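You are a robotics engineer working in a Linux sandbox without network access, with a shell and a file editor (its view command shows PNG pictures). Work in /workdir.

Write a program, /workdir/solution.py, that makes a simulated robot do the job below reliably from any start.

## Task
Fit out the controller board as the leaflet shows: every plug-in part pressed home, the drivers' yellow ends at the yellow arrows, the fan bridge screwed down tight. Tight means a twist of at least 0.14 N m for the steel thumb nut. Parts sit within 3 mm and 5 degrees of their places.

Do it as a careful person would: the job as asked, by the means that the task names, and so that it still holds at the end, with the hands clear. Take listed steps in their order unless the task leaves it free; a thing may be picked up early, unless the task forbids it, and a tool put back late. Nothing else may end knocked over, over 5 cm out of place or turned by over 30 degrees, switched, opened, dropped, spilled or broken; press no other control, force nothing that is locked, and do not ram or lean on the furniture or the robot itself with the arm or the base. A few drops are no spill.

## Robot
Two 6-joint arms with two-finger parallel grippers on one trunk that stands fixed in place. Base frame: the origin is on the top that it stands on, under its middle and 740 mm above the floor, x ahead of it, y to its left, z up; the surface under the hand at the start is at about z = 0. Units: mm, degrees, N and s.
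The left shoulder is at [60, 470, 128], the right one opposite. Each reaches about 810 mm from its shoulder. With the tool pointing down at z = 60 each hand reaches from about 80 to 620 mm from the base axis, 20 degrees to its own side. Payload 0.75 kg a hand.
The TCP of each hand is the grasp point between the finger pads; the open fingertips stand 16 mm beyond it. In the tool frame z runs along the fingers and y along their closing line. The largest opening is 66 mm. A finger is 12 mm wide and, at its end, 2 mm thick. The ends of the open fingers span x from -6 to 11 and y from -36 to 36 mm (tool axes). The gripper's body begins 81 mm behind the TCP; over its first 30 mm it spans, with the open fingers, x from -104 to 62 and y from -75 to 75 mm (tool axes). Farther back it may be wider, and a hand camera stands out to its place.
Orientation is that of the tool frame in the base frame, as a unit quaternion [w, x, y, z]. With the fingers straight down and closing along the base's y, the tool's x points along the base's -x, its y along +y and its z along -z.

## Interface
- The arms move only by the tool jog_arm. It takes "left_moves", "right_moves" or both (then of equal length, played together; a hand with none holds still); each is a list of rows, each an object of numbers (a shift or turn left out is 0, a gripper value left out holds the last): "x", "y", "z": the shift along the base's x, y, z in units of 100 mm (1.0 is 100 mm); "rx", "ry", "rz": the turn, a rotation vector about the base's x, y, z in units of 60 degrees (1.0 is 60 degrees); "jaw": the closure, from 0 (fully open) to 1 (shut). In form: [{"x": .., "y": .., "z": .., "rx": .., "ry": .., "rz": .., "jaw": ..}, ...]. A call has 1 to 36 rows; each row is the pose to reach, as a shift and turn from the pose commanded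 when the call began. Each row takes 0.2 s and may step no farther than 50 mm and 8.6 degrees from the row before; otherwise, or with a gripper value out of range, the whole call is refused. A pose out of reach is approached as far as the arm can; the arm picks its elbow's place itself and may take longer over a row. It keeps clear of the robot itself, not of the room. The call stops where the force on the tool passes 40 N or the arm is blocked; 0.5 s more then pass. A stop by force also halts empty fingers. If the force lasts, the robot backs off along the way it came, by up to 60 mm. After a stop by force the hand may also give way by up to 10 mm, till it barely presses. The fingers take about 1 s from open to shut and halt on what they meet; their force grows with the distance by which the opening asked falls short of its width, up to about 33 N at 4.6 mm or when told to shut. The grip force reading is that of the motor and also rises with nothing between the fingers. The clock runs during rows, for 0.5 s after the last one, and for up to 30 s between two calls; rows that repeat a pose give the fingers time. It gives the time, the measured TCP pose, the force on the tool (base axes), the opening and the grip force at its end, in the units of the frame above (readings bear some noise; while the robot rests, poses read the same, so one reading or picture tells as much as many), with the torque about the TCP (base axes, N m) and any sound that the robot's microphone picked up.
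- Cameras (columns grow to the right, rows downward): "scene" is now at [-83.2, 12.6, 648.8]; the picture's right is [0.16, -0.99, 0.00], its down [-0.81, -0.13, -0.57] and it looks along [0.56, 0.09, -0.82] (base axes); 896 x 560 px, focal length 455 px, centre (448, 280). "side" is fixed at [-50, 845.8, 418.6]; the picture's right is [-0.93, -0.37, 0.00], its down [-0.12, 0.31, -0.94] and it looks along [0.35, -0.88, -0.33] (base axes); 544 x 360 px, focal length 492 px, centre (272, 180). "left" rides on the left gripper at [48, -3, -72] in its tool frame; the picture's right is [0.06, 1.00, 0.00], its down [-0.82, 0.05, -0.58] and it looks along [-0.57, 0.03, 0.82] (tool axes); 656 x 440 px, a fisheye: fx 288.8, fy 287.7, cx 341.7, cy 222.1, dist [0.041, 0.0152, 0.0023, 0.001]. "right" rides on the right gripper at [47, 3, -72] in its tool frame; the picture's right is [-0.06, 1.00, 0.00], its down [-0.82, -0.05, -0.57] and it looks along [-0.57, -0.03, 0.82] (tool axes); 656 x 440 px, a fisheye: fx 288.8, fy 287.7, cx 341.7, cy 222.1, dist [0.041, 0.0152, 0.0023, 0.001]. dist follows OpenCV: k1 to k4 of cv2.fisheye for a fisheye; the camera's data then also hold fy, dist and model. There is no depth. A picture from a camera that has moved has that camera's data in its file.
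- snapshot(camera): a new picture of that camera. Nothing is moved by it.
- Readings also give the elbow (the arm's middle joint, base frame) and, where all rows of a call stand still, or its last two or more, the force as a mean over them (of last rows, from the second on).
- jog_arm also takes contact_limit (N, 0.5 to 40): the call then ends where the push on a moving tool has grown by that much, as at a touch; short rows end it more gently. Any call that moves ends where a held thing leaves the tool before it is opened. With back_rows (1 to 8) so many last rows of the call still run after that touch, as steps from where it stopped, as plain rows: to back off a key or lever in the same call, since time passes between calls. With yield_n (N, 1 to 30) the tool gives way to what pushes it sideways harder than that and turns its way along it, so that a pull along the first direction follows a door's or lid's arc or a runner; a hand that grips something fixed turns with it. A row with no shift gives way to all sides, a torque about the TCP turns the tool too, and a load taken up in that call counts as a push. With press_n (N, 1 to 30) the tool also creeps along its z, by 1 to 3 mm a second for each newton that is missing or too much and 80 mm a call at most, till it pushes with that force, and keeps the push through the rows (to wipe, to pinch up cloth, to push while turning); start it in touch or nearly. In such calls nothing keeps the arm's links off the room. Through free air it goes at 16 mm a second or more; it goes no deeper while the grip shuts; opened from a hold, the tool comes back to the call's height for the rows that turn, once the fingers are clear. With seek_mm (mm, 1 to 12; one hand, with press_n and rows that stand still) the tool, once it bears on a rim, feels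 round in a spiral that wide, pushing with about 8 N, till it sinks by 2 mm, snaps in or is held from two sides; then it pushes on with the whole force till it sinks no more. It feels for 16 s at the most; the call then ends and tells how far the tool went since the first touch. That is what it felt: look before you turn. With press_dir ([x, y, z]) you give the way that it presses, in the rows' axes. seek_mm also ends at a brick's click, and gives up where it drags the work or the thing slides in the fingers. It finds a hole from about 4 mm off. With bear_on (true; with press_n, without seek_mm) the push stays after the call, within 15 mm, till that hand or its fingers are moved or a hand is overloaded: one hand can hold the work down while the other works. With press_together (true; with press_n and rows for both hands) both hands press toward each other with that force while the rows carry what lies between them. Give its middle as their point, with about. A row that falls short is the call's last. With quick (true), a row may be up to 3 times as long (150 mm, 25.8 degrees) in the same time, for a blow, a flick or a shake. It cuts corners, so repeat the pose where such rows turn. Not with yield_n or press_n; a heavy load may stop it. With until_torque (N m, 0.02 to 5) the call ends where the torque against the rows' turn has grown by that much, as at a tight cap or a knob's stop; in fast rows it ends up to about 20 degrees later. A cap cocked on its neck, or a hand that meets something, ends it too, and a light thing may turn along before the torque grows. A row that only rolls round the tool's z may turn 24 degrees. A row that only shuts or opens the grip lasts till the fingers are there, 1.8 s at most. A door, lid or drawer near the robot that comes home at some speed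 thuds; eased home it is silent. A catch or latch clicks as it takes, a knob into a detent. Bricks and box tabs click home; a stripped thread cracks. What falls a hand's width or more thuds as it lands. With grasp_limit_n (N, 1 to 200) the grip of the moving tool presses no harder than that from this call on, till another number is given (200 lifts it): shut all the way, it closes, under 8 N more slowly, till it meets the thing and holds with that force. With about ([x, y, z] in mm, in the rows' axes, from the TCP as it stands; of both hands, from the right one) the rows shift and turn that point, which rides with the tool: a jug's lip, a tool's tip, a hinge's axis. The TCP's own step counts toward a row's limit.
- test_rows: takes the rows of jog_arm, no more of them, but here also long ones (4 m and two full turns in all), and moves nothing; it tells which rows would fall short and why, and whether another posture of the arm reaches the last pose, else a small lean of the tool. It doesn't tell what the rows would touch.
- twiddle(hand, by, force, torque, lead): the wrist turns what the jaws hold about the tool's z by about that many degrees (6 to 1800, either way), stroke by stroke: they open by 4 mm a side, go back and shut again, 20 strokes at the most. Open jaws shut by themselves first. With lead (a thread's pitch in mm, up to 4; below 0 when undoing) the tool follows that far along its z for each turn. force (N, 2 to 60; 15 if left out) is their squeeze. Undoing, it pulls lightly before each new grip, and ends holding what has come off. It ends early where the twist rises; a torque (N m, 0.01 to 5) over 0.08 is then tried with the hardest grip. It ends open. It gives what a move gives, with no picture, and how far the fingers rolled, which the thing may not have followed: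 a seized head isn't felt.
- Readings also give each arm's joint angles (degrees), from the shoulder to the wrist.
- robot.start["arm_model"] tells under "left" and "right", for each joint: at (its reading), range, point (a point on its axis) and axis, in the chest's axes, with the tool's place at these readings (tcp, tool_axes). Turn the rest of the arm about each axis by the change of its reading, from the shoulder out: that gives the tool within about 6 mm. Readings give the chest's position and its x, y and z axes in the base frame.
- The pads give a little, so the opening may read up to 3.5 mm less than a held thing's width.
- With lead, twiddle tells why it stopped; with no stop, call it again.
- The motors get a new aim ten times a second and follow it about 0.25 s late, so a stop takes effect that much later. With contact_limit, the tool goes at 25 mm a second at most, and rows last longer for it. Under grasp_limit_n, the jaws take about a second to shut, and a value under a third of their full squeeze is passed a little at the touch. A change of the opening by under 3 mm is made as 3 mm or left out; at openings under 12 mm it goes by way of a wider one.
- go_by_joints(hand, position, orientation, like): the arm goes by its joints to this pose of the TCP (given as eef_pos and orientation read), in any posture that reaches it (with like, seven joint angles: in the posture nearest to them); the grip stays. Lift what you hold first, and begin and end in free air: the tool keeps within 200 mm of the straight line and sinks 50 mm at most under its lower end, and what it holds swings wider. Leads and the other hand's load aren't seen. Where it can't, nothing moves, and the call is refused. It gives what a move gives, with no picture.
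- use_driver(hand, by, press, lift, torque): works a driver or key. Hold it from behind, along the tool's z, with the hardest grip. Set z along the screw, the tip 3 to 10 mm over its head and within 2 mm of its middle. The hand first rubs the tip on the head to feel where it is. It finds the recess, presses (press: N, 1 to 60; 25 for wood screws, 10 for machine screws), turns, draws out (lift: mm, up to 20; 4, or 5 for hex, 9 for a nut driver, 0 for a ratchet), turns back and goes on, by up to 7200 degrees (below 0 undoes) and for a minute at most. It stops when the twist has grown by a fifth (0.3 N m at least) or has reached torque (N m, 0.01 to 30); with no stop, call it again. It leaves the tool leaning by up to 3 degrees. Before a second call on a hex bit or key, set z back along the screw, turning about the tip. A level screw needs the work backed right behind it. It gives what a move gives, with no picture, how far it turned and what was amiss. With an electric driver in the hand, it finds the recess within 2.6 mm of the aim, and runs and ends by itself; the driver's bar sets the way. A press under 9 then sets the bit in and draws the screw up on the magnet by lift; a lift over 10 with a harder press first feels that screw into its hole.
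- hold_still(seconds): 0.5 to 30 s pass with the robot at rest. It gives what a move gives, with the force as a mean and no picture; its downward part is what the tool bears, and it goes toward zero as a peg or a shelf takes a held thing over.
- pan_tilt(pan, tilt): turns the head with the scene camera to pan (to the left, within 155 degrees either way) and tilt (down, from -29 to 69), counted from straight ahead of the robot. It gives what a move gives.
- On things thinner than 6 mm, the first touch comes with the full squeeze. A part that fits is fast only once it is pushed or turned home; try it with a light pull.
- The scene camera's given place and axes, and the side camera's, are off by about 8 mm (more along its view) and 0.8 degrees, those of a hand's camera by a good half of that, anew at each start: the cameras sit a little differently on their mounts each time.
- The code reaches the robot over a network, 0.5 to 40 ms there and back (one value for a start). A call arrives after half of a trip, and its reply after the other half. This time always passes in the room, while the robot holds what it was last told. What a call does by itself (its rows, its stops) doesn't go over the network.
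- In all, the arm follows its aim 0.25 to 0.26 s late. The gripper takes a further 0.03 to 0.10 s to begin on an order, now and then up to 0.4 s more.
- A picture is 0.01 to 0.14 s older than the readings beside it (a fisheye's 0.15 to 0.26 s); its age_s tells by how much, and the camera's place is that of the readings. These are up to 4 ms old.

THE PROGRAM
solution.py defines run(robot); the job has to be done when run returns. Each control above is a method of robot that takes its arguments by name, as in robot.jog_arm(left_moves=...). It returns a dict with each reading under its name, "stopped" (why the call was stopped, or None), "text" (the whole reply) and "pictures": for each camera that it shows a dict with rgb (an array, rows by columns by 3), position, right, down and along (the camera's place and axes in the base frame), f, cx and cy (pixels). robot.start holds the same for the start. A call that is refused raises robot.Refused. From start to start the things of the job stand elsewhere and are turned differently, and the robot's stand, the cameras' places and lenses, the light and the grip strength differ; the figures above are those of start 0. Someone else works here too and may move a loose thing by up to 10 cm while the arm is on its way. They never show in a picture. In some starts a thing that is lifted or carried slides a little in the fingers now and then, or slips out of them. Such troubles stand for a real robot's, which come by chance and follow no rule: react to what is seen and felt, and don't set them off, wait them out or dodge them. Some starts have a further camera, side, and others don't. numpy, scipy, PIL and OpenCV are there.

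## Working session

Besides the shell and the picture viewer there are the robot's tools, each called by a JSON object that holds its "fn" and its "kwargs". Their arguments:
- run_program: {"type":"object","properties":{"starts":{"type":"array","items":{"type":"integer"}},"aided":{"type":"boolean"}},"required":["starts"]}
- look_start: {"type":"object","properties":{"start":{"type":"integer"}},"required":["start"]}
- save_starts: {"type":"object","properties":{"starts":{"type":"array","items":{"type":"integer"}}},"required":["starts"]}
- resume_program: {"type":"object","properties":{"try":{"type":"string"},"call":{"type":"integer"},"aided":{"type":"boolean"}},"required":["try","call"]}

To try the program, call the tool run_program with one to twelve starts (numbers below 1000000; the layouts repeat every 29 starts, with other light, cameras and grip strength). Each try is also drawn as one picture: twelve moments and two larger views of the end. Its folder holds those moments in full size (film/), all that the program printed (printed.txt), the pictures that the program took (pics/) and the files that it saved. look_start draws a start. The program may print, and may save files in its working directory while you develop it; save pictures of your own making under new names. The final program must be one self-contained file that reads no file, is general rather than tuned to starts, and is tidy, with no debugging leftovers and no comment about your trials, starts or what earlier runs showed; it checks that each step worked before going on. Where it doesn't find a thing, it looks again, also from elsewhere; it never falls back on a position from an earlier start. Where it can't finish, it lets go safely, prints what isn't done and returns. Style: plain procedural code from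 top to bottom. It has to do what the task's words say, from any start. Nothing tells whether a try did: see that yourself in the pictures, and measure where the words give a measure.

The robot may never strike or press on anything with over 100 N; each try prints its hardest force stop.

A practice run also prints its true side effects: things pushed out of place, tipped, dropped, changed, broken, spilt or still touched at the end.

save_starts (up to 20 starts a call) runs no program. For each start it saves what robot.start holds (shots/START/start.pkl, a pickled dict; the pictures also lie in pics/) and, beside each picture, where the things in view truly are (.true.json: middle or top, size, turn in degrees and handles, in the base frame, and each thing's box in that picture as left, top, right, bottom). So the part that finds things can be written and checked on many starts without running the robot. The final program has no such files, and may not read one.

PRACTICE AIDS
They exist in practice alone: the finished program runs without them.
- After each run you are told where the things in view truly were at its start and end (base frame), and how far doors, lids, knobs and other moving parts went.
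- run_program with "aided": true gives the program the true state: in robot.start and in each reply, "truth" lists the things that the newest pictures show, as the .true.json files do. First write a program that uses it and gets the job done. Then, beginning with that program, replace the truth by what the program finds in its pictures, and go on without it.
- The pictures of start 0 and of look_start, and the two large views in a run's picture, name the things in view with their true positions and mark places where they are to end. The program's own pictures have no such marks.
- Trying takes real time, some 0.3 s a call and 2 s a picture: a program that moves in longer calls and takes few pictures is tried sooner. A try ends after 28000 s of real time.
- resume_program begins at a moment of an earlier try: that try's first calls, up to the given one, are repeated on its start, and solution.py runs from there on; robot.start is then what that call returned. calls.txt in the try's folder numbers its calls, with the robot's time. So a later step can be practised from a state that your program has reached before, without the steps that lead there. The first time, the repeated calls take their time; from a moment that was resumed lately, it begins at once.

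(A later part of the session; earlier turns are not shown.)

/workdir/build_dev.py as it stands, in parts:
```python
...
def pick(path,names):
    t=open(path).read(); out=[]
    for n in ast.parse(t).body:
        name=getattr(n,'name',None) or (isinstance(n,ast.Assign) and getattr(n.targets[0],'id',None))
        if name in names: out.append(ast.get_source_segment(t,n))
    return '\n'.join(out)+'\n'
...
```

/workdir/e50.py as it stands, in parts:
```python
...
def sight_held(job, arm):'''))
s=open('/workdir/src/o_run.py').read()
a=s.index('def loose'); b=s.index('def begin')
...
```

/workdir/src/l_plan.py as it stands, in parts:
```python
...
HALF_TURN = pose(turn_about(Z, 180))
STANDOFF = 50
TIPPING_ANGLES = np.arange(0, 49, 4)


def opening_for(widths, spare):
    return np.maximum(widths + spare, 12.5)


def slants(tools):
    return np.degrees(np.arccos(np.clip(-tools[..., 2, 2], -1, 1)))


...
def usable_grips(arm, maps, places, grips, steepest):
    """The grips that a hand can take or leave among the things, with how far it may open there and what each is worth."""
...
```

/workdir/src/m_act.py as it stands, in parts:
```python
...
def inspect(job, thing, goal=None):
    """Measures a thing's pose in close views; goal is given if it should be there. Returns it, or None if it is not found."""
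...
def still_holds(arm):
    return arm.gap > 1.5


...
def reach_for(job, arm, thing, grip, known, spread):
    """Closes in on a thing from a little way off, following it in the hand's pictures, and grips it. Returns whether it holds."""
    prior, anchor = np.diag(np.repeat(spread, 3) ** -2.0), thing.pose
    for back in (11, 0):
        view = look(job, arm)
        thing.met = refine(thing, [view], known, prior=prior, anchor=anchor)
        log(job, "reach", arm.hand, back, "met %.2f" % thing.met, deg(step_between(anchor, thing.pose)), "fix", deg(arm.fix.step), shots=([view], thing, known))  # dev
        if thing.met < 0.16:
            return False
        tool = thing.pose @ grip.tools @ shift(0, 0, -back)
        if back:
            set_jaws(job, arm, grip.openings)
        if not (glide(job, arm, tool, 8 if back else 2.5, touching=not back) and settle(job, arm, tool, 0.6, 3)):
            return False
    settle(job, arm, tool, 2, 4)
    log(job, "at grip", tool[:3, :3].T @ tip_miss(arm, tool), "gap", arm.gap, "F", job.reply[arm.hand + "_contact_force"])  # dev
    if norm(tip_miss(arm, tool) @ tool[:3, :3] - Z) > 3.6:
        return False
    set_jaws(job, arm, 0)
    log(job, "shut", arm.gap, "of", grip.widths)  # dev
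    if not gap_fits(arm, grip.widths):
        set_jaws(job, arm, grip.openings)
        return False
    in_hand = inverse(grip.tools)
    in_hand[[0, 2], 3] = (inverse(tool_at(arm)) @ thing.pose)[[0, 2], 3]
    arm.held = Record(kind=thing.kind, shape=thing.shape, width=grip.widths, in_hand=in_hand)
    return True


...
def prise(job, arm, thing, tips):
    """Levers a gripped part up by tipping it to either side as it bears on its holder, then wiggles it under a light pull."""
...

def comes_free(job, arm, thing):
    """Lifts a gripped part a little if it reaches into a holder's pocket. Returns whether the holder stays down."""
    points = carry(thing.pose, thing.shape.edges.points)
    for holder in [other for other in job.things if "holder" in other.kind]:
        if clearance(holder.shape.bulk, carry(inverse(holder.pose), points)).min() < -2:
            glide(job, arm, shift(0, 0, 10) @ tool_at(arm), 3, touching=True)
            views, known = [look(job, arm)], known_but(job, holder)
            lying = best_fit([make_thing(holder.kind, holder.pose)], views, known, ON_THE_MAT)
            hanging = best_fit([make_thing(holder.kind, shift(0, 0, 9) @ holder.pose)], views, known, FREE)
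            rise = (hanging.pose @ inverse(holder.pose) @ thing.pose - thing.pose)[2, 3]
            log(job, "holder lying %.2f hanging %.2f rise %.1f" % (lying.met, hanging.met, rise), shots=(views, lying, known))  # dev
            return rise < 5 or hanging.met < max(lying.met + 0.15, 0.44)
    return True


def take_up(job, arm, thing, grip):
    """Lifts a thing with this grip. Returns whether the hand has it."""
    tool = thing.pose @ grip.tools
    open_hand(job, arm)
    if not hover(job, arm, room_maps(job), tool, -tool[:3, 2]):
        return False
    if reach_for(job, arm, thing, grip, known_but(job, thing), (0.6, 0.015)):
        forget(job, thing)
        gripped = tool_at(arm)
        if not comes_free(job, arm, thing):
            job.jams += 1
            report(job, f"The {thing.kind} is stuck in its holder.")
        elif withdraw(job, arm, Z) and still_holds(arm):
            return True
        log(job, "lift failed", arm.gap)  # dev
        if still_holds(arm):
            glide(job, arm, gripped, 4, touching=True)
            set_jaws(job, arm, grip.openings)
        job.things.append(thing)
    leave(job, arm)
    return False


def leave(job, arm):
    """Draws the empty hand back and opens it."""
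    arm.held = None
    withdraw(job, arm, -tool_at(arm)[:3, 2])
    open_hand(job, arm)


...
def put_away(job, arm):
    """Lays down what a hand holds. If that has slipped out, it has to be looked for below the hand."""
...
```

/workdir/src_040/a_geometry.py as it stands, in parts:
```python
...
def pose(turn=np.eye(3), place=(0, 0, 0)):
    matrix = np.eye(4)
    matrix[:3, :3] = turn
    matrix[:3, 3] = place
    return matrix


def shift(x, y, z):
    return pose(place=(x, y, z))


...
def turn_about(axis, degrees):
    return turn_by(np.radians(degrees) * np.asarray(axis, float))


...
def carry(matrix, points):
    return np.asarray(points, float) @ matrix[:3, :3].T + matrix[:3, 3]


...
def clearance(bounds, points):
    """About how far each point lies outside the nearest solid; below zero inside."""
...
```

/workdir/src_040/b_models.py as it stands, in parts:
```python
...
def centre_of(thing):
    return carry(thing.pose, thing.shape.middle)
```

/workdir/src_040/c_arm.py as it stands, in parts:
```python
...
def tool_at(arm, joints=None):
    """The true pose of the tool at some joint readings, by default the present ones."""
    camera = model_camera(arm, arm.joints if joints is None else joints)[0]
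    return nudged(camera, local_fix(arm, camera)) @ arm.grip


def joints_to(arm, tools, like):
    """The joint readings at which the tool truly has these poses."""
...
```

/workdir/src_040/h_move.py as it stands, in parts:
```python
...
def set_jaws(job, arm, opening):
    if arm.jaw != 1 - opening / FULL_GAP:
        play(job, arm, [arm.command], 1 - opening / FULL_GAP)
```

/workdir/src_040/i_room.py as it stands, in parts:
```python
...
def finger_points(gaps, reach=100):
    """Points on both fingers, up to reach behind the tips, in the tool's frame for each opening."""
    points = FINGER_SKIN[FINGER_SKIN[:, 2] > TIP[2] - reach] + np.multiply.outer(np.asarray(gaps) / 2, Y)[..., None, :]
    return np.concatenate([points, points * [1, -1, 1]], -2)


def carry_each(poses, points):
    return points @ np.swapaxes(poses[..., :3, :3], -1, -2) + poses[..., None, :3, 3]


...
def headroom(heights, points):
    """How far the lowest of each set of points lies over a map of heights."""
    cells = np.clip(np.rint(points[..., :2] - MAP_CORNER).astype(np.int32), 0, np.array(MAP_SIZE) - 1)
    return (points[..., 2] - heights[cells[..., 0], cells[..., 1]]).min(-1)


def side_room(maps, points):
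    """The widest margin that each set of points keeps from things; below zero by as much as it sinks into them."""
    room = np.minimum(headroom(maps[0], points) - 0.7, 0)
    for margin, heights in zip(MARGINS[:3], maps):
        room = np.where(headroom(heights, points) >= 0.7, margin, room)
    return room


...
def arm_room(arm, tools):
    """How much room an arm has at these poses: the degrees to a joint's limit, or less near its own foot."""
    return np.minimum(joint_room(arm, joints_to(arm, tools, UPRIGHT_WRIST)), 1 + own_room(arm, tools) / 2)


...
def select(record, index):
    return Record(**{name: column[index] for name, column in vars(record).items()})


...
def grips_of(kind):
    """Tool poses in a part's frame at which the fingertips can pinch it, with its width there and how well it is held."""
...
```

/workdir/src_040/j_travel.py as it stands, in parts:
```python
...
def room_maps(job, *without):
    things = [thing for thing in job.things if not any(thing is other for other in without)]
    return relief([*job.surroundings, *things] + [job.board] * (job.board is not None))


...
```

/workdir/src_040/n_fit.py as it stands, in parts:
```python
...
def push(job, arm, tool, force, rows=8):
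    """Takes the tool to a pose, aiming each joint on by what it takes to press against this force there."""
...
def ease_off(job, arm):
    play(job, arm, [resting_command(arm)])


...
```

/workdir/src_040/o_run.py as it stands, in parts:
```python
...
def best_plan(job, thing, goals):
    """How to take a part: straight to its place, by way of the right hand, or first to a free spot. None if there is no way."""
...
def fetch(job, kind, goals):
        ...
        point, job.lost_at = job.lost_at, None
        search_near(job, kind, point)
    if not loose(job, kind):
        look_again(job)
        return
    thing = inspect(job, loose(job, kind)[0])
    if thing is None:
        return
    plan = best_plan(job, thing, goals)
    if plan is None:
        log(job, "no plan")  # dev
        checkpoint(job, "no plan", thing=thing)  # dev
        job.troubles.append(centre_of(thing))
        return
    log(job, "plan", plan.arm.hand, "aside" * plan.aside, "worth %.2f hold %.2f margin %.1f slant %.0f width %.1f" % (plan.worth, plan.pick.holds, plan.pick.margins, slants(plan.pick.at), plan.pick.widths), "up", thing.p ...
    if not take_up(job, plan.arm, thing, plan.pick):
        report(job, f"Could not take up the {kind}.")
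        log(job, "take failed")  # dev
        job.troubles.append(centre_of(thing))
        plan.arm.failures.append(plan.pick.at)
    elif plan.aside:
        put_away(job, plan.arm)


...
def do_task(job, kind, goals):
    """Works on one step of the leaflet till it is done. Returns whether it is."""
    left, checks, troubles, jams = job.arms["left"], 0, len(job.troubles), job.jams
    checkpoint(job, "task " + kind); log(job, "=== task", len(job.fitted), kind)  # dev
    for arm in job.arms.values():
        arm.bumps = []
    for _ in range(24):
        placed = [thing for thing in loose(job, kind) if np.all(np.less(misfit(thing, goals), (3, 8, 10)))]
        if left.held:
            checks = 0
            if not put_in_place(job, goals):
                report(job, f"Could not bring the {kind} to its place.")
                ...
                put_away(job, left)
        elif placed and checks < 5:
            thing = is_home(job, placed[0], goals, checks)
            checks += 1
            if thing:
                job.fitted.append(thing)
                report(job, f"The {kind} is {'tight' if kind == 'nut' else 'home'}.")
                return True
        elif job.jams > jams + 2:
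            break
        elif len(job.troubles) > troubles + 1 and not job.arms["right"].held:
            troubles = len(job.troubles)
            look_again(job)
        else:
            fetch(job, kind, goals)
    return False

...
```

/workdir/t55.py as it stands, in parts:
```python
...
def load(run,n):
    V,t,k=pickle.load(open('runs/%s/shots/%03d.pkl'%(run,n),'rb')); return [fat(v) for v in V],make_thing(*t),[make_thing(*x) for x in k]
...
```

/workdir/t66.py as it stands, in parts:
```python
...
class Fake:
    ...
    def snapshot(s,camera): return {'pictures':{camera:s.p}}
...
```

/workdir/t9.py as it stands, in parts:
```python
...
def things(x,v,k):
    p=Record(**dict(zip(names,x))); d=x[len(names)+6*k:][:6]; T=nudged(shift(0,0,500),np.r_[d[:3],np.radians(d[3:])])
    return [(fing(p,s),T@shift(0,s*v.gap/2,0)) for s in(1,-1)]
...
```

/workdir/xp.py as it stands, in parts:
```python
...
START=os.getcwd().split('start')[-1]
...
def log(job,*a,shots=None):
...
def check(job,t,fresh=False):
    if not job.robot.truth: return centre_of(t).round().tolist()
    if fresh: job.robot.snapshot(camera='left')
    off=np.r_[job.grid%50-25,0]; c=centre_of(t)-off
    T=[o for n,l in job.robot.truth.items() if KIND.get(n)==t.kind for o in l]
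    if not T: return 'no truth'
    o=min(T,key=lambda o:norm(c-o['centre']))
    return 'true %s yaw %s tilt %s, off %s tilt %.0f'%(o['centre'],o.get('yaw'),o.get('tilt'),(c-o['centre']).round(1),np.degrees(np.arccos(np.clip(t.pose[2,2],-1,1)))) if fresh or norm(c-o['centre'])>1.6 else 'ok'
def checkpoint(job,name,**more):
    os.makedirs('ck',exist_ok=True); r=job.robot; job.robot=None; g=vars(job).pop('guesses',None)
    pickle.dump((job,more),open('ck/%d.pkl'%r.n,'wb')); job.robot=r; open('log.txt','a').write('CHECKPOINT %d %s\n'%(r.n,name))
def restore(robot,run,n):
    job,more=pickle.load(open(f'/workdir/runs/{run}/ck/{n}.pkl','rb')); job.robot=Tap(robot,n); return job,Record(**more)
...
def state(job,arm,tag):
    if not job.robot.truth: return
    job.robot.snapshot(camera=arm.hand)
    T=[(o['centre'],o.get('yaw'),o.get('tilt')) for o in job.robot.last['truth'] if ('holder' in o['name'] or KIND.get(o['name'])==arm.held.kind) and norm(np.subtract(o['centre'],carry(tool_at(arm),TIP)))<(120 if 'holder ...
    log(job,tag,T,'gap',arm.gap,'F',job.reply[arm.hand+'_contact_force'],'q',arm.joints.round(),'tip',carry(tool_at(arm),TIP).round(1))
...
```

```bash
cd /workdir && for r in $(ls -d runs/04[5-6]*); do echo "== $r"; cut -c1-240 $r/log.txt; cat $r/printed.txt | tail -5; done
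```

```text
== runs/045_start63
120/90/3 plan left [ 36 -28] 
126/93/3 reach left 11 met 0.55 [ 0.8  1.   0.1 -0.9 -0.3  0. ] fix [-0.2  0.   0.2  0.1 -0.  -0. ] #1
133/99/3 reach left 0 met 0.73 [-0.2  1.3  0.4 -0.5  0.6  0.2] fix [-0.2 -0.2 -0.1  0.   0.1 -0. ] #2
140/104/3 at grip [1.13 1.11 0.44] gap 24.3 F [-1.4, 2.3, -0.2] 
141/105/3 shut 14.4 of 15.2 
141/106/3 gripped [([442.0, -2.0, 24.0], -3.0, 0), ([367.0, 1.0, 8.0], -93.0, 0)] gap 14.4 F [-1.2, 1.3, 0.8] q [ 63. -35.  60. -51.  53.  87.] tip [438.9  -3.1  26.7] 
151/112/3 tipped 36 [([442.0, 4.0, 25.0], -2.0, 34), ([367.0, -1.0, 8.0], -93.0, 0)] gap 14.4 F [5.9, -7.1, 9.7] q [ 57. -46.  86. -96.  19. 157.] tip [440.    4.6  26.7] 
154/115/3 back [([440.0, -1.0, 28.0], -3.0, 1), ([365.0, 2.0, 8.0], -93.0, 0)] gap 14.4 F [-2.6, 6.2, -2.2] q [ 63. -36.  60. -50.  54.  87.] tip [437.4  -2.3  30.1] 
164/121/3 tipped -28 [([438.0, -6.0, 25.0], -3.0, 26), ([362.0, 2.0, 8.0], -92.0, 0)] gap 14.4 F [-2.6, 8.5, 16.8] q [ 67. -16.  24. -49.  85.  59.] tip [434.7  -7.8  27.3] 
167/124/3 back [([442.0, -1.0, 27.0], -4.0, 1), ([367.0, 3.0, 8.0], -94.0, 0)] gap 14.4 F [1.3, -3.1, -1.4] q [ 63. -36.  60. -51.  53.  87.] tip [438.9  -1.9  29.3] 
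177/127/3 wiggled [([442.0, -1.0, 29.0], -3.0, 1), ([367.0, 2.0, 10.0], -93.0, 1)] gap 14.4 F [2.8, -4.9, -1.8] q [ 63. -36.  59. -50.  54.  86.] tip [438.8  -1.9  31.4] 
186/130/3 wiggled [([442.0, -2.0, 31.0], -3.0, 1), ([367.0, 2.0, 12.0], -93.0, 4)] gap 14.4 F [3.2, -6.5, -1.8] q [ 63. -36.  59. -50.  54.  86.] tip [438.6  -2.6  33.5] 
188/132/3 LIFTED [([440.0, -1.0, 29.0], -3.0, 1), ([365.0, 3.0, 9.0], -93.0, 1)] gap 14.4 F [3.4, -5.9, -2.3] q [ 63. -36.  59. -50.  54.  86.] tip [437.3  -2.2  31.7] 
190/134/3 down [([442.0, -2.0, 27.0], -3.0, 1), ([367.0, 2.0, 8.0], -93.0, 0)] gap 14.4 F [0.1, -1.4, 0.3] q [ 63. -36.  60. -51.  53.  87.] tip [439.   -2.9  29. ] 
199/140/4 tipped 36 [([442.0, 5.0, 25.0], -2.0, 35), ([366.0, -1.0, 8.0], -92.0, 0)] gap 14.4 F [5.5, -6.7, 8.5] q [ 57. -46.  86. -94.  19. 155.] tip [439.1   5.3  26.4] 
203/143/4 back [([441.0, -1.0, 30.0], -3.0, 2), ([366.0, 3.0, 10.0], -93.0, 1)] gap 14.4 F [-3.2, 6.2, -1.8] q [ 63. -36.  60. -50.  54.  86.] tip [437.8  -1.6  32.8] 
212/149/4 tipped -28 [([439.0, -7.0, 25.0], -3.0, 27), ([364.0, 2.0, 8.0], -93.0, 0)] gap 14.4 F [-3.1, 11.9, 14.6] q [ 67. -16.  23. -49.  85.  59.] tip [435.6  -8.9  27.2] 
216/152/4 back [([442.0, -2.0, 29.0], -4.0, 2), ([368.0, 2.0, 9.0], -94.0, 1)] gap 14.4 F [1.9, -5.2, -2.0] q [ 63. -36.  59. -51.  54.  87.] tip [439.1  -3.2  31.4] 
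225/155/4 wiggled [([442.0, 0.0, 32.0], -3.0, 1), ([367.0, 4.0, 12.0], -93.0, 4)] gap 14.4 F [-0.6, 2.2, -2.0] q [ 63. -36.  60. -50.  54.  86.] tip [438.6  -0.6  34.1] 
235/158/4 wiggled [([442.0, -1.0, 32.0], -3.0, 2), ([368.0, 3.0, 12.0], -93.0, 4)] gap 14.4 F [2.6, -4.5, -0.9] q [ 63. -36.  59. -50.  55.  86.] tip [438.7  -1.9  34.5] 
236/160/4 LIFTED [([441.0, -2.0, 32.0], -3.0, 1), ([366.0, 2.0, 11.0], -93.0, 2)] gap 14.4 F [1.7, -4.8, -2.0] q [ 63. -36.  59. -50.  55.  86.] tip [437.6  -2.8  33.8] 
238/162/4 down [([442.0, -2.0, 27.0], -3.0, 1), ([367.0, 2.0, 8.0], -93.0, 0)] gap 14.4 F [-2.2, 3.6, -1.2] q [ 63. -36.  59. -51.  54.  87.] tip [438.6  -2.5  29.2] 
== runs/046_start26
118/89/4 plan left [ 48 -48] 
123/92/4 reach left 11 met 0.70 [ 0.8 -0.6 -0.4 -0.2 -0.2 -0.1] fix [-0.  -0.  -0.1  0.   0.   0.1] #1
130/98/4 reach left 0 met 0.68 [ 0.9 -0.5 -0.3 -0.1 -0.5  0.1] fix [ 0.1 -0.1 -0.   0.1  0.   0. ] #2
132/99/4 at grip [ 0.18 -0.2   0.22] gap 23.5 F [-0.9, -0.7, -0.6] 
134/100/4 shut 13.0 of 13.9 
134/101/4 gripped [([289.0, 332.0, 19.0], -90.0, 0), ([290.0, 347.0, 6.0], -90.0, 0)] gap 13.0 F [0.7, -0.1, 0.0] q [ 31. -81. 121.  -2.  51. -59.] tip [295.6 332.1  20.3] 
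143/107/4 tipped 48 [([298.0, 334.0, 23.0], -90.0, 46), ([292.0, 349.0, 6.0], -91.0, 0)] gap 13.0 F [-5.7, 1.1, 16.5] q [ 20. -49.  90.  12.  97. -75.] tip [301.3 334.   21.5] 
147/110/4 back [([290.0, 332.0, 27.0], -90.0, 2), ([292.0, 347.0, 11.0], -91.0, 4)] gap 13.0 F [3.0, -1.8, -1.6] q [ 31. -82. 121.  -2.  53. -59.] tip [296.3 332.   25.9] 
157/116/4 tipped -48 [([276.0, 333.0, 23.0], -90.0, 45), ([287.0, 347.0, 6.0], -89.0, 0)] gap 13.0 F [4.3, -0.9, 11.4] q [ 65. -88. 149. -85.  43.  49.] tip [283.9 332.8  24.9] 
161/119/4 back [([290.0, 331.0, 28.0], -90.0, 2), ([293.0, 346.0, 13.0], -91.0, 4)] gap 13.0 F [0.0, -0.6, -1.1] q [ 31. -82. 121.  -1.  52. -59.] tip [296.4 331.   26.3] 
169/122/5 wiggled [([289.0, 333.0, 31.0], -90.0, 2), ([292.0, 348.0, 17.0], -91.0, 2)] gap 13.0 F [-1.2, 0.1, -2.6] q [ 31. -82. 121.  -1.  54. -60.] tip [295.6 332.   30.9] 
178/125/5 wiggled [([288.0, 334.0, 32.0], -90.0, 2), ([291.0, 349.0, 19.0], -90.0, 2)] gap 13.0 F [-1.9, 1.4, -2.8] q [ 31. -83. 121.  -2.  54. -59.] tip [294.7 331.7  31.6] 
180/127/5 LIFTED [([290.0, 334.0, 35.0], -90.0, 2), ([292.0, 350.0, 21.0], -91.0, 2)] gap 13.0 F [0.0, 0.5, -3.8] q [ 31. -83. 120.  -2.  54. -59.] tip [296.  332.6  34.3] 
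182/129/5 down [([288.0, 334.0, 23.0], -90.0, 2), ([290.0, 349.0, 10.0], -91.0, 2)] gap 13.0 F [-2.4, 1.1, -2.5] q [ 31. -81. 121.  -2.  52. -59.] tip [294.2 331.9  22.3] 
191/135/5 tipped 48 [([297.0, 336.0, 22.0], -91.0, 28), ([296.0, 351.0, 6.0], -91.0, 0)] gap 15.8 F [-5.7, 1.9, 17.8] q [ 20. -49.  90.  12.  98. -75.] tip [301.3 334.6  23.7] 
195/138/5 back [([286.0, 334.0, 25.0], -90.0, 6), ([289.0, 349.0, 10.0], -91.0, 2)] gap 13.2 F [0.6, -0.7, -1.5] q [ 31. -82. 121.  -2.  53. -59.] tip [293.  331.6  28. ] 
205/144/5 tipped -48 [([274.0, 335.0, 22.0], -90.0, 36), ([284.0, 349.0, 6.0], -89.0, 0)] gap 14.4 F [-0.7, 1.1, 17.1] q [ 65. -89. 149. -84.  43.  48.] tip [281.1 333.1  26.5] 
209/147/5 back [([289.0, 333.0, 28.0], -90.0, 4), ([294.0, 348.0, 13.0], -91.0, 4)] gap 13.2 F [0.2, 0.6, -1.8] q [ 32. -82. 121.  -2.  53. -59.] tip [295.2 331.2  29.1] 
218/150/5 wiggled [([287.0, 335.0, 33.0], -90.0, 3), ([291.0, 350.0, 18.0], -90.0, 4)] gap 13.0 F [-0.6, 1.0, -3.4] q [ 31. -83. 120.  -2.  54. -59.] tip [293.7 332.3  33. ] 
226/153/5 wiggled [([288.0, 335.0, 34.0], -90.0, 3), ([291.0, 350.0, 20.0], -91.0, 3)] gap 13.0 F [1.2, -0.5, -1.7] q [ 31. -83. 120.  -2.  54. -59.] tip [294.1 332.   33.3] 
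228/155/5 LIFTED [([290.0, 336.0, 35.0], -90.0, 2), ([293.0, 351.0, 21.0], -90.0, 3)] gap 13.0 F [1.3, -0.3, -3.3] q [ 31. -83. 120.  -2.  55. -59.] tip [296.4 332.8  34.5] 
230/157/5 down [([288.0, 335.0, 24.0], -90.0, 2), ([292.0, 350.0, 10.0], -90.0, 2)] gap 13.0 F [-0.4, 0.5, -1.8] q [ 32. -81. 121.  -2.  52. -58.] tip [295.  331.2  22.8] 
```

```bash
cd /workdir && head -c 300 solution.py; echo; diff -rq src src_040; ls -d runs/04*
```

```text
import sys; sys.path.insert(0,'/workdir')
from xp import *
def run(robot):
    n={'26':85,'63':86}[START]; job,m=restore(robot,'032_start'+START,n); arm=job.arms[m.hand]; holder=m.holder; thing=m.thing
    for a in job.arms.values(): a.bumps=[]
    job.robot.snapshot(camera='left')
    set_jaws(job,
Files src/l_plan.py and src_040/l_plan.py differ
Files src/m_act.py and src_040/m_act.py differ
runs/040_start130
runs/040_start131
runs/040_start132
runs/040_start133
runs/040_start134
runs/040_start135
runs/040_start136
runs/040_start137
runs/040_start138
runs/040_start139
runs/040_start140
runs/040_start141
runs/041_start26
runs/042_start63
runs/043_start63
runs/044_start26
runs/045_start63
runs/046_start26
```

```bash
cd /workdir && cp src_040/l_plan.py src_040/m_act.py src/ && python3 - <<'EOF'
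def sub(p,a,b):
    t=open(p).read(); assert t.count(a)==1,(p,a,t.count(a)); open(p,'w').write(t.replace(a,b))
p='/workdir/src/l_plan.py'
sub(p,"STANDOFF = 50\n","STANDOFF = 50\nTIPPING_ANGLES = np.arange(0, 57, 4)\n")
open(p,'a').write('''

def tipping_axes(kind):
    """In a part's frame, the axis that is square to the plane of its pins, and the way that its top goes when turned about it."""
    return (X, -Y) if "fuse" in kind else (Y, X)


def tipped(thing, angle):
    """The pose of a part when it is tipped over one of its lower edges, in the plane of its pins."""
    axis, way = tipping_axes(thing.kind)
    edge = np.sign(angle) * way * np.max(thing.shape.corners @ way)
    return thing.pose @ shift(*edge) @ pose(turn_about(axis, angle)) @ shift(*-edge)


def widest_tips(arm, maps, thing, picks, angles):
    """The last of some angles to which a hand can tip a part with each of these grips."""
    tools = np.array([tipped(thing, angle) @ picks.tools for angle in angles])
    fine = (arm_room(arm, np.array([tools, shift(0, 0, 12) @ tools])).min(0) > 3) \\
        & (headroom(maps[2], carry_each(tools, BODY_SKIN)) > 4) \\
        & (side_room(maps, carry_each(tools, finger_points(picks.widths + 4))) > -1.5)
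    fine[1:] &= np.abs(np.diff(joints_to(arm, tools, UPRIGHT_WRIST), axis=0)).max(2) < 16
    return angles[np.cumprod(fine[1:], 0).sum(0)]


def prising_plan(job, thing):
    """How to tip a part that is stuck in a holder farthest toward lying down, or None.

    At first that takes a stiff grip in the plane of the pins. Once it leans, a grip across that plane can go on."""
    maps, grips, plans, (axis, way) = room_maps(job, thing), grips_of(thing.kind), [], tipping_axes(thing.kind)
    lean = np.degrees(np.arctan2(-thing.pose[2, :3] @ way, thing.pose[2, 2]))
    grips = select(grips, (np.abs(grips.tools[:, :3, 1] @ (way if abs(lean) < 20 else axis)) > 0.9) & (grips.holds > 0.8))
    angles = TIPPING_ANGLES[TIPPING_ANGLES <= max(88 - abs(lean), 0)]
    for arm in job.arms.values():
        picks = usable_grips(arm, maps, thing.pose, grips, 55)
        picks = select(picks, np.arange(min(len(picks.worths), 240)))
        for side in [side for side in (1, -1) if side * lean > -10 and len(picks.worths)]:
            tips = widest_tips(arm, maps, thing, picks, side * angles)
            worths = picks.worths + np.abs(tips) / 30 + 0.02 * (picks.tools @ np.r_[TIP, 1])[:, 2]
            best = worths.argmax()
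            plans.append(Record(worth=worths[best], arm=arm, pick=select(picks, best), aside=True, tip=tips[best]))
    return max(plans, key=lambda plan: plan.worth, default=None)
''')
p='/workdir/src/m_act.py'
sub(p,'''def comes_free(job, arm, thing):
    """Lifts a gripped part a little if it reaches into a holder's pocket. Returns whether the holder stays down."""
    points = carry(thing.pose, thing.shape.edges.points)
    for holder in [other for other in job.things if "holder" in other.kind]:
        if clearance(holder.shape.bulk, carry(inverse(holder.pose), points)).min() < -2:
''','''def prise(job, arm, thing, tip):
    """Levers a gripped part's pins out of a holder by tipping it so many degrees as it bears on its edge."""
    for angle in np.linspace(0, tip, 7)[1:]:
        if push(job, arm, tipped(thing, angle) @ inverse(arm.held.in_hand), 8 * Z, 4)["stopped"] or not still_holds(arm):
            break
        state(job, arm, "tipped %d" % angle)  # dev
    ease_off(job, arm)
    thing.pose = tool_at(arm) @ arm.held.in_hand


def comes_free(job, arm, thing, within):
    """Lifts a gripped part a little if it comes within so many mm of a holder. Returns whether the holder stays down."""
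    points = carry(thing.pose, thing.shape.edges.points)
    for holder in [other for other in job.things if "holder" in other.kind]:
        if clearance(holder.shape.bulk, carry(inverse(holder.pose), points)).min() < within:
''')
sub(p,'''def take_up(job, arm, thing, grip):
    """Lifts a thing with this grip. Returns whether the hand has it."""
''','''def take_up(job, arm, thing, grip, tip=0):
    """Lifts a thing with this grip, first tipping it by so many degrees if it is stuck. Returns whether the hand has it."""
''')
sub(p,'''        gripped = tool_at(arm)
        if not comes_free(job, arm, thing):
            job.jams += 1
''','''        if tip:
            prise(job, arm, thing, tip)
        gripped = tool_at(arm)
        if not comes_free(job, arm, thing, 5 if tip else -2):
            job.jams.append(centre_of(thing))
''')
sub(p,'''            set_jaws(job, arm, grip.openings)
        job.things.append(thing)
''','''            set_jaws(job, arm, opening_for(grip.widths, 5) if tip else grip.openings)
        job.things.append(thing)
''')
p='/workdir/src/o_run.py'
sub(p,'''    plan = best_plan(job, thing, goals)
''','''    stuck = any(norm(centre_of(thing) - spot) < 12 for spot in job.jams)
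    plan = (stuck and prising_plan(job, thing)) or best_plan(job, thing, goals)
''')
sub(p,"take_up(job, plan.arm, thing, plan.pick):",'take_up(job, plan.arm, thing, plan.pick, getattr(plan, "tip", 0)):')
sub(p,"len(job.troubles), job.jams\n","len(job.troubles), len(job.jams)\n")
sub(p,"job.jams > jams + 2","len(job.jams) > jams + 4")
sub(p,"jams=0","jams=[]")
EOF
cat > solution.py <<'EOF'
import sys; sys.path.insert(0,'/workdir')
from xp import *
def run(robot):
    n={'26':85,'63':86}[START]; job,m=restore(robot,'032_start'+START,n); arm=job.arms[m.hand]; holder=m.holder; thing=m.thing
    for a in job.arms.values(): a.bumps=[]
    job.jams=[centre_of(thing)]; job.lost_at=None; job.phantoms=[]
    job.robot.snapshot(camera='left')
    set_jaws(job,arm,23); leave(job,arm)
    for k in range(3):
        if k: thing=inspect(job,thing)
        if thing is None: log(job,'lost'); return
        plan=prising_plan(job,thing); arm=plan.arm; log(job,'plan',arm.hand,plan.tip,'slant',slants(plan.pick.at),'up',thing.pose[2,:3],carry(plan.pick.tools,TIP))
        if take_up(job,arm,thing,plan.pick,plan.tip): state(job,arm,'FREE'); put_away(job,arm); return
        log(job,check(job,thing,True)); checkpoint(job,'stuck',thing=thing)
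EOF
timeout 60 python3 - <<'EOF'
import sys; sys.path.insert(0,'/workdir')
from xp import *
for st,n in ((26,85),(63,86)):
    job,more=pickle.load(open(f'/workdir/runs/032_start{st}/ck/{n}.pkl','rb')); m=Record(**more)
    for k in range(2):
        t0=time.time(); plan=prising_plan(job,m.thing)
        print(st,round(time.time()-t0,1),plan.arm.hand,plan.worth,plan.tip,'slant',slants(plan.pick.at),'hold',plan.pick.holds,'margin',plan.pick.margins,'tip',carry(plan.pick.tools,TIP))
        m.thing.pose=tipped(m.thing,plan.tip)
EOF
```

```text
26 2.6 left 3.3761347817651406 56 slant 0.676741255791426 hold 1.0 margin 3.02 tip [ 2.45  0.   10.52]
26 0.3 left 2.4273891162975123 28 slant 3.3241225684508158 hold 0.9925298118036833 margin 3.02 tip [ 4.5   0.   10.52]
63 2.0 left 3.215141481757628 56 slant 14.896419674767783 hold 1.0 margin 3.02 tip [ 0.    3.57 12.4 ]
63 0.6 left 2.618079175650546 32 slant 24.973054405100743 hold 1.0 margin 3.02 tip [ 0.    0.   16.27]
```

{"fn": "resume_program", "kwargs": {"try": "032_start26", "call": 85, "aided": true}}

```text
start 26: the program ran to its end; ended at 167 s after 43 calls; force stops 0; side effects: ctl holder drivers tipped; picture: runs/047_start26/film.png
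truly, at the start (base frame, mm): fan bridge middle [454.0, 146.0, 23.0], turned -100.0 degrees; stepper driver middle [289.0, 333.0, 19.0], turned -90.0 degrees; stepper driver middle [164.0, 281.0, 12.0], turned 100.0 degrees; stepper driver middle [314.0, 412.0, 10.0], turned 94.0 degrees; stepper driver middle [435.0, 264.0, 12.0], turned -60.0 degrees; red fuse middle [89.0, 33.0, 3.0], turned 164.0 degrees; blue fuse middle [458.0, 12.0, 3.0], turned 106.0 degrees; grey relay middle [127.0, 190.0, 8.0], turned -14.0 degrees; memory stick middle [268.0, -34.0, 28.0], turned -90.0 degrees; green terminal plug middle [295.0, 40.0, 12.0], turned 53.0 degrees; orange terminal plug middle [297.0, -17.0, 12.0], turned 135.0 degrees; black terminal plug middle [464.0, -80.0, 5.0], turned -58.0 degrees; steel thumb nut middle [70.0, 320.0, 7.0], turned 148.0 degrees; steel thumb nut middle [210.0, 215.0, 9.0], turned 156.0 degrees; black thumb nut middle [280.0, 630.0, 94.0], turned -90.0 degrees; motor pinion middle [280.0, 595.0, 60.0], turned to 0.0 degrees (shut 0.0, open 360.0)
truly, at the end (base frame, mm): fan bridge middle [454.0, 146.0, 23.0], turned -100.0 degrees; stepper driver middle [152.0, 32.0, 8.0], turned 177.0 degrees; stepper driver middle [164.0, 281.0, 12.0], turned 100.0 degrees; stepper driver middle [435.0, 264.0, 12.0], turned -60.0 degrees; red fuse middle [89.0, 33.0, 3.0], turned 164.0 degrees; blue fuse middle [458.0, 12.0, 3.0], turned 106.0 degrees; grey relay middle [127.0, 190.0, 8.0], turned -14.0 degrees; memory stick middle [268.0, -34.0, 28.0], turned -90.0 degrees; green terminal plug middle [295.0, 40.0, 12.0], turned 53.0 degrees; orange terminal plug middle [297.0, -17.0, 12.0], turned 135.0 degrees; black terminal plug middle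 [464.0, -80.0, 5.0], turned -58.0 degrees; steel thumb nut middle [70.0, 320.0, 7.0], turned 148.0 degrees; steel thumb nut middle [210.0, 215.0, 9.0], turned 156.0 degrees; plug holder middle [290.0, -8.0, 8.0], turned -90.0 degrees; driver holder middle [286.0, 168.0, 48.0], turned 180.0 degrees; yellow towel middle [247.0, -194.0, 19.0], its own corners [[304.0, -247.0, 1.0], [344.0, -173.0, 1.0], [125.0, -161.0, 1.0], [178.0, -324.0, 1.0]], 27% lying open
truly, parts that move: motor pinion turns from 0 (shut) to 360 (open) degrees: 0 at the start, 0 to 0 on the way, 0 at the end
```

{"fn": "resume_program", "kwargs": {"try": "032_start63", "call": 86, "aided": true}}

```text
start 63: the program ran to its end; ended at 173 s after 44 calls; force stops 0; side effects: none; picture: runs/048_start63/film.png
truly, at the start (base frame, mm): fan bridge middle [460.0, 165.0, 23.0], turned -99.0 degrees; stepper driver middle [227.0, 372.0, 18.0], turned -85.0 degrees; stepper driver middle [170.0, 298.0, 14.0], turned -52.0 degrees; stepper driver middle [478.0, 347.0, 12.0], turned 15.0 degrees; stepper driver middle [309.0, 315.0, 14.0], turned 58.0 degrees; red fuse middle [182.0, -30.0, 3.0], turned 163.0 degrees; blue fuse middle [386.0, 263.0, 3.0], turned 136.0 degrees; grey relay middle [441.0, -4.0, 24.0], turned -4.0 degrees; memory stick middle [343.0, -25.0, 28.0], turned -94.0 degrees; green terminal plug middle [197.0, 98.0, 6.0], turned -35.0 degrees; orange terminal plug middle [392.0, 0.0, 12.0], turned 79.0 degrees; black terminal plug middle [447.0, 41.0, 11.0], turned 58.0 degrees; steel thumb nut middle [130.0, 197.0, 7.0], turned -54.0 degrees; steel thumb nut middle [403.0, 339.0, 7.0], turned 177.0 degrees; red scrap tray middle [295.0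, 472.0, 12.0], turned -90.0 degrees; motor pinion middle [280.0, 595.0, 60.0], turned to 0.0 degrees (shut 0.0, open 360.0)
truly, at the end (base frame, mm): fan bridge middle [460.0, 165.0, 23.0], turned -99.0 degrees; stepper driver middle [227.0, 372.0, 18.0], turned -85.0 degrees; stepper driver middle [170.0, 298.0, 14.0], turned -52.0 degrees; stepper driver middle [478.0, 347.0, 12.0], turned 15.0 degrees; stepper driver middle [309.0, 315.0, 14.0], turned 58.0 degrees; red fuse middle [175.0, -45.0, 3.0], turned 156.0 degrees; blue fuse middle [386.0, 263.0, 3.0], turned 136.0 degrees; grey relay middle [225.0, 16.0, 18.0], turned 135.0 degrees; memory stick middle [222.0, -29.0, 28.0], turned -117.0 degrees; green terminal plug middle [197.0, 98.0, 6.0], turned -35.0 degrees; orange terminal plug middle [184.0, 61.0, 6.0], turned 63.0 degrees; black terminal plug middle [380.0, 83.0, 5.0], turned -133.0 degrees; steel thumb nut middle [130.0, 197.0, 7.0], turned -54.0 degrees; steel thumb nut middle [403.0, 339.0, 7.0], turned 177.0 degrees; plug holder middle [253.0, -16.0, 8.0], turned -117.0 degrees; yellow towel middle [247.0, -194.0, 19.0], its own corners [[304.0, -247.0, 1.0], [344.0, -173.0, 1.0], [125.0, -161.0, 1.0], [178.0, -324.0, 1.0]], 27% lying open
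truly, parts that move: motor pinion turns from 0 (shut) to 360 (open) degrees: 0 at the start, 0 to 0 on the way, 0 at the end
```

```bash
cd /workdir && cp solution.py exp_prise.py.txt && cp good_040.py.txt solution.py; for r in $(ls -d runs/04[7-8]*); do echo "== $r"; cut -c1-220 $r/log.txt; cat $r/printed.txt | tail -5; done
```

```text
== runs/047_start26
117/89/4 plan left 56 slant 0.676741255791426 up [-0.01  0.    1.  ] [ 2.45  0.   10.52] 
123/92/4 reach left 11 met 0.66 [ 0.7 -0.8 -0.6  0.5  0.   0.5] fix [ 0.1 -0.2 -0.  -0.  -0.  -0. ] #1
129/97/4 reach left 0 met 0.66 [ 0.8 -0.8 -0.7  0.5 -0.5  0.3] fix [ 0.  -0.1  0.1 -0.  -0.  -0. ] #2
135/101/4 at grip [-0.3   0.43 -0.17] gap 23.5 F [1.1, 0.4, -0.5] 
136/102/4 shut 13.0 of 13.9 
138/104/4 tipped 9 [([288.0, 333.0, 18.0], -90.0, 4), ([289.0, 348.0, 6.0], -90.0, 0)] gap 13.2 F [-6.5, 0.7, 11.5] q [ 28. -76. 115.   2.  61. 115.] tip [293.3 330.9  23.7] 
140/106/4 tipped 18 [([290.0, 333.0, 19.0], -90.0, 7), ([290.0, 348.0, 6.0], -90.0, 0)] gap 13.9 F [-7.8, 2.3, 12.6] q [ 25. -70. 109.   5.  71. 111.] tip [294.6 331.3  23.8] 
142/108/4 tipped 28 [([293.0, 333.0, 19.0], -90.0, 10), ([292.0, 348.0, 6.0], -90.0, 0)] gap 15.1 F [-8.7, 1.2, 13.2] q [ 23. -63. 102.   7.  79. 109.] tip [297.3 331.2  23.5] 
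144/110/4 tipped 37 [([297.0, 334.0, 20.0], -90.0, 13), ([296.0, 349.0, 6.0], -90.0, 0)] gap 16.3 F [-9.1, 1.0, 13.9] q [ 21. -57.  96.   9.  88. 107.] tip [301.1 332.4  23.2] 
146/112/4 tipped 46 [([299.0, 334.0, 21.0], -90.0, 20), ([297.0, 348.0, 6.0], -90.0, 0)] gap 16.3 F [-7.5, 0.2, 17.4] q [ 20. -50.  90.  10.  97. 106.] tip [303.3 332.3  24.8] 
148/114/4 tipped 56 [([301.0, 334.0, 22.0], -90.0, 31), ([297.0, 348.0, 6.0], -90.0, 0)] gap 16.1 F [-5.9, 1.6, 21.9] q [ 19. -44.  84.  12. 105. 105.] tip [306.  332.4  25.9] 
150/117/5 holder lying 0.52 hanging 0.26 rise 11.4 #3
152/119/5 FREE [([299.0, 332.0, 49.0], -90.0, 52), ([291.0, 347.0, 30.0], -90.0, 4)] gap 13.2 F [1.7, -0.1, -3.5] q [ 19. -46.  82.  12. 110. 106.] tip [307.4 330.9  52.2] 
162/125/5 lay down [160.    28.05   6.1 ] up [0. 0. 1.] slant 0 [-0.36  0.19 -1.43] 
== runs/048_start63
120/90/4 plan left 56 slant 14.896419674767783 up [0.02 0.   1.  ] [ 0.    3.57 12.4 ] 
126/93/4 reach left 11 met 0.33 [ 0.8 -0.2 -0.2 -0.1 -1.   0.3] fix [ 0.5 -0.2 -0.1 -0.2 -0.1 -0.1] #1
133/99/4 reach left 0 met 0.25 [ 1.1 -0.2 -0.3 -0.3 -1.4  0.3] fix [ 0.1  0.1 -0.2  0.1 -0.2  0. ] #2
140/103/4 at grip [-0.39 -0.38 -0.23] gap 24.3 F [-2.7, 4.1, -1.2] 
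140/104/4 shut 14.4 of 15.2 
142/106/4 tipped 9 [([441.0, -4.0, 24.0], -4.0, 8), ([366.0, -1.0, 8.0], -94.0, 0)] gap 14.4 F [9.1, -10.6, 11.6] q [ 54. -34.  47.  -8.  61.  55.] tip [433.1  -4.   27. ] 
144/108/4 tipped 18 [([441.0, -2.0, 24.0], -4.0, 15), ([366.0, 0.0, 8.0], -94.0, 0)] gap 14.4 F [7.1, -8.4, 10.7] q [ 51. -39.  58.  -1.  48.  51.] tip [432.7  -1.8  27.3] 
146/110/4 tipped 28 [([441.0, 0.0, 25.0], -4.0, 24), ([366.0, 0.0, 8.0], -94.0, 0)] gap 14.4 F [5.6, -7.1, 9.2] q [ 49. -43.  68.  10.  36.  42.] tip [432.5   0.6  27.3] 
148/112/4 tipped 37 [([440.0, 3.0, 25.0], -5.0, 34), ([365.0, 1.0, 8.0], -95.0, 0)] gap 14.4 F [6.2, -7.0, 10.8] q [ 46. -45.  75.  30.  27.  23.] tip [432.2   3.2  27. ] 
150/114/4 tipped 46 [([440.0, 5.0, 24.0], -5.0, 43), ([364.0, 1.0, 8.0], -96.0, 0)] gap 14.4 F [4.5, -5.4, 9.9] q [ 43. -46.  82.  63.  23.  -8.] tip [431.9   5.4  26.6] 
152/116/4 tipped 56 [([439.0, 9.0, 24.0], -6.0, 52), ([363.0, 4.0, 8.0], -96.0, 0)] gap 14.4 F [-0.8, -1.6, 8.2] q [ 41. -45.  87.  92.  28. -38.] tip [430.8   9.1  26.2] 
155/119/4 holder lying 0.19 hanging 0.12 rise 9.6 #3
157/121/4 FREE [([437.0, 12.0, 45.0], -7.0, 51), ([362.0, 7.0, 19.0], -96.0, 8)] gap 14.4 F [0.9, -1.1, -3.5] q [ 41. -48.  86.  80.  28. -25.] tip [428.1  12.7  46.4] 
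168/127/5 lay down [220.    4.    7.9] up [0. 0. 1.] slant 15 [-0.71  0.09  0.43] 
```

```bash
cd /workdir && cp src_040/l_plan.py src_040/m_act.py src_040/o_run.py src/ && diff -rq src src_040; for f in runs/038_*/log.txt runs/033_*/log.txt; do grep -H -B6 "holder lying" $f | grep "holder lying\|inspect" | cut -c1-140; done | tail -50; sed -n 75,90p src/g_look.py; sed -n 55,74p src/g_look.py; grep -n "def clearance" -A8 src/a_geometry.py; grep -n "def make_shape" -A25 src/a_geometry.py
```

```text
runs/038_start31/log.txt-91/71/32 inspect driver trust 0.46 met 0.61 ok #1
runs/038_start31/log.txt:108/84/34 holder lying 0.68 hanging 0.25 rise 6.0 #4
runs/038_start31/log.txt-210/150/39 inspect driver trust 0.45 met 0.60 ok #7
runs/038_start31/log.txt:224/161/41 holder lying 0.68 hanging 0.28 rise 4.2 #10
runs/038_start31/log.txt-301/222/46 inspect driver trust 0.45 met 0.59 ok #13
runs/038_start31/log.txt:319/235/47 holder lying 0.67 hanging 0.26 rise 5.4 #16
runs/038_start31/log.txt-1123/811/103 inspect memory stick trust 0.25 met 0.41 ok #60
runs/038_start31/log.txt:1149/830/105 holder lying 0.32 hanging 0.22 rise 7.5 #63
runs/038_start32/log.txt-87/71/28 inspect driver trust 0.54 met 0.66 ok #1
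runs/038_start32/log.txt:108/87/31 holder lying 0.73 hanging 0.25 rise 6.8 #4
runs/038_start32/log.txt-234/176/37 inspect driver trust 0.52 met 0.64 ok #8
runs/038_start32/log.txt:251/188/39 holder lying 0.74 hanging 0.26 rise 5.9 #11
runs/038_start32/log.txt-1280/926/105 inspect memory stick trust 0.25 met 0.38 ok #65
runs/038_start32/log.txt:1305/944/107 holder lying 0.38 hanging 0.24 rise 8.2 #68
runs/038_start33/log.txt-1456/1093/155 inspect memory stick trust 0.25 met 0.29 ok #80
runs/038_start33/log.txt:1481/1111/157 holder lying 0.55 hanging 0.22 rise 10.6 #83
runs/038_start35/log.txt-1393/1006/159 inspect memory stick trust 0.25 met 0.38 ok #74
runs/038_start35/log.txt:1418/1024/162 holder lying 0.70 hanging 0.14 rise 11.5 #77
runs/038_start36/log.txt-1379/1010/156 inspect memory stick trust 0.25 met 0.41 ok #75
runs/038_start36/log.txt:1406/1030/158 holder lying 0.69 hanging 0.09 rise 9.1 #78
runs/038_start37/log.txt-89/71/32 inspect driver trust 0.50 met 0.64 ok #1
runs/038_start37/log.txt:106/83/35 holder lying 0.68 hanging 0.21 rise 6.7 #4
runs/038_start37/log.txt-189/147/40 inspect driver trust 0.49 met 0.63 ok #7
runs/038_start37/log.txt:203/158/41 holder lying 0.74 hanging 0.29 rise 6.1 #10
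runs/038_start37/log.txt-1343/1003/120 inspect memory stick trust 0.25 met 0.35 ok #73
runs/038_start37/log.txt:1367/1021/122 holder lying 0.70 hanging 0.13 rise 8.7 #76
runs/038_start38/log.txt-89/71/29 inspect driver trust 0.42 met 0.58 ok #1
runs/038_start38/log.txt:107/84/32 holder lying 0.66 hanging 0.13 rise 8.3 #4
runs/038_start38/log.txt-1245/914/109 inspect memory stick trust 0.25 met 0.44 ok #67
runs/038_start38/log.txt:1270/932/111 holder lying 0.68 hanging 0.14 rise 10.8 #70
runs/038_start39/log.txt-86/71/29 inspect driver trust 0.47 met 0.62 ok #1
runs/038_start39/log.txt:105/85/32 holder lying 0.71 hanging 0.30 rise 5.0 #4
runs/038_start39/log.txt-1248/921/117 inspect memory stick trust 0.25 met 0.41 ok #71
runs/038_start39/log.txt:1271/938/119 holder lying 0.59 hanging 0.27 rise 5.4 #74
runs/038_start40/log.txt-93/71/67 inspect driver trust 0.54 met 0.63 ok #1
runs/038_start40/log.txt:112/85/70 holder lying 0.76 hanging 0.28 rise 5.1 #4
runs/038_start40/log.txt-250/178/76 inspect driver trust 0.52 met 0.63 ok #8
runs/038_start40/log.txt:268/191/78 holder lying 0.64 hanging 0.21 rise 9.7 #11
runs/038_start40/log.txt-1214/892/142 inspect memory stick trust 0.25 met 0.45 ok #67
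runs/038_start40/log.txt:1240/911/144 holder lying 0.72 hanging 0.13 rise 9.4 #70
runs/038_start40/log.txt-1449/1074/160 inspect orange plug trust 0.35 met 0.64 ok #81
runs/038_start40/log.txt:1476/1093/163 holder lying 0.59 hanging 0.28 rise 4.2 #84
runs/038_start41/log.txt-89/71/29 inspect driver trust 0.46 met 0.62 ok #1
runs/038_start41/log.txt:113/87/32 holder lying 0.20 hanging 0.34 rise 7.1 #4
runs/038_start41/log.txt-1404/994/139 inspect memory stick trust 0.25 met 0.45 ok #75
runs/038_start41/log.txt:1427/1011/141 holder lying 0.68 hanging 0.13 rise 11.0 #78
runs/038_start42/log.txt-88/71/29 inspect driver trust 0.55 met 0.67 ok #1
runs/038_start42/log.txt:109/87/32 holder lying 0.75 hanging 0.27 rise 6.9 #4
runs/038_start42/log.txt-1329/933/116 inspect memory stick trust 0.25 met 0.45 ok #70
runs/038_start42/log.txt:1353/951/118 holder lying 0.75 hanging 0.15 rise 6.5 #73
    met, count = view.marks_met
    view.located = met > 0.6 * count and np.linalg.eigvalsh(certainty * np.outer(MODEL_NOISE, MODEL_NOISE))[0] > 0.5
    if met <= 0.6 * count:
        view.pose = tool_at(arm) @ inverse(arm.grip)
    if view.located:
        sighting = Record(joints=arm.joints, pose=view.pose, certainty=inverse(inverse(certainty) + np.diag(MODEL_NOISE ** 2)))
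        arm.sightings = arm.sightings[:20] + arm.sightings[20:][-30:] + [sighting]
        calibrate(arm, 3 if len(arm.sightings) < 8 else 1)
        camera = model_camera(arm, arm.joints)[0]
    arm.fix = Record(camera=camera, step=step_between(camera, view.pose))
    view.tool = view.pose @ arm.grip
    view.fingers = fingers_at(view.tool, arm.gap)
    return view


def other_arm(job, arm):
                misses, weights, moves = edge_terms(view, board.pose, edges, reach)
                moves[:, 3:] += np.cross(board.pose[:3, 3] - view.pose[:3, 3], moves[:, :3])
                weighted = moves.T * weights * tapered(misses, 1.2 * reach) / 0.7 ** 2
                matrix, pull = matrix + weighted @ moves, pull - weighted @ misses
        view.pose = nudged(view.pose, np.linalg.solve(matrix + prior, pull + prior @ step_between(view.pose, guess)))
    return matrix


def look(job, arm):
    """A picture of a hand's camera, with the camera's true pose. The arm's model learns from it."""
    picture = job.robot.snapshot(camera=arm.hand)["pictures"][arm.hand]
    arm.joints = joints_for(arm, read_camera(picture) @ inverse(arm.mount), arm.joints)
    camera, moves = model_camera(arm, arm.joints)
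    view = make_view(picture, camera)
    view.hand, view.joints, view.picture = arm.hand, arm.joints, picture  # dev
    view.gap, view.fingers = arm.gap, fingers_at(camera @ arm.grip, arm.gap)
    if job.grid is None:
        view.pose, job.grid = grid_lock(view, grid_marks(view), 0.06)
    doubt = moves @ arm.doubt @ moves.T + np.diag((1.5 * MODEL_NOISE) ** 2)
    certainty = locate(view, doubt, job.grid, job.board, job.things + in_hands(job, arm))
136:def clearance(bounds, points):
137-    """About how far each point lies outside the nearest solid; below zero inside."""
138-    if len(points) > 20000:
139-        return in_batches(lambda some: clearance(bounds, some), 20000, points)
140-    planes = bounds.planes
141-    heights = np.asarray(points, np.float32) @ planes[:, :, :3].reshape(-1, 3).T - planes[:, :, 3].ravel()
142-    return heights.reshape(len(points), *planes.shape[:2]).max(2).min(1)
143-
144-
145:def make_shape(solids, spacing):
146-    """Gathers solids into a shape, with samples of its edges about spacing apart."""
147-    seen = [s for s in solids if s.role != "hull"]
148-    firm = [s for s in solids if s.role != "mark"]
149-    shape = Record(solids=seen, firm=firm, seen=planes_of(seen), bulk=planes_of(firm),
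150-                   paints=np.array([PAINT_NAMES.index(s.paint) for s in seen]),
151-                   corners=np.concatenate([np.r_[s.lower, s.upper] for s in firm]))
152-    shape.middle = (shape.corners.min(0) + shape.corners.max(0)) / 2
153-    shape.radius = norm(shape.corners - shape.middle, axis=1).max() + 0.5
154-    rows = []
155-    for index, solid in enumerate(seen):
156-        for a, b, face_a, face_b, rounded in solid_faces(solid)[1]:
157-            length = norm(b - a)
158-            if length > 0.4:
159-                count = max(1, round(length / spacing))
160-                for k in range(count):
161-                    rows.append([*(a + (b - a) * (k + 0.5) / count), *unit(b - a), length / count,
162-                                 index, face_a, face_b, rounded])
163-    rows = np.array(rows)
164-    rows = rows[clearance(shape.seen, rows[:, :3]) > -0.02]
165-    shape.edges = Record(points=rows[:, :3], tangents=rows[:, 3:6], lengths=rows[:, 6], solids=rows[:, 7].astype(int),
166-                         faces=rows[:, 8:10].astype(int), rounded=rows[:, 10] > 0)
167-    shape.boldness = np.where(shape.paints == PAINT_NAMES.index("gold"), 0.2, 1.0)[shape.edges.solids]
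168-    return shape
169-
170-
grep: runs/033_*/log.txt: No such file or directory
```

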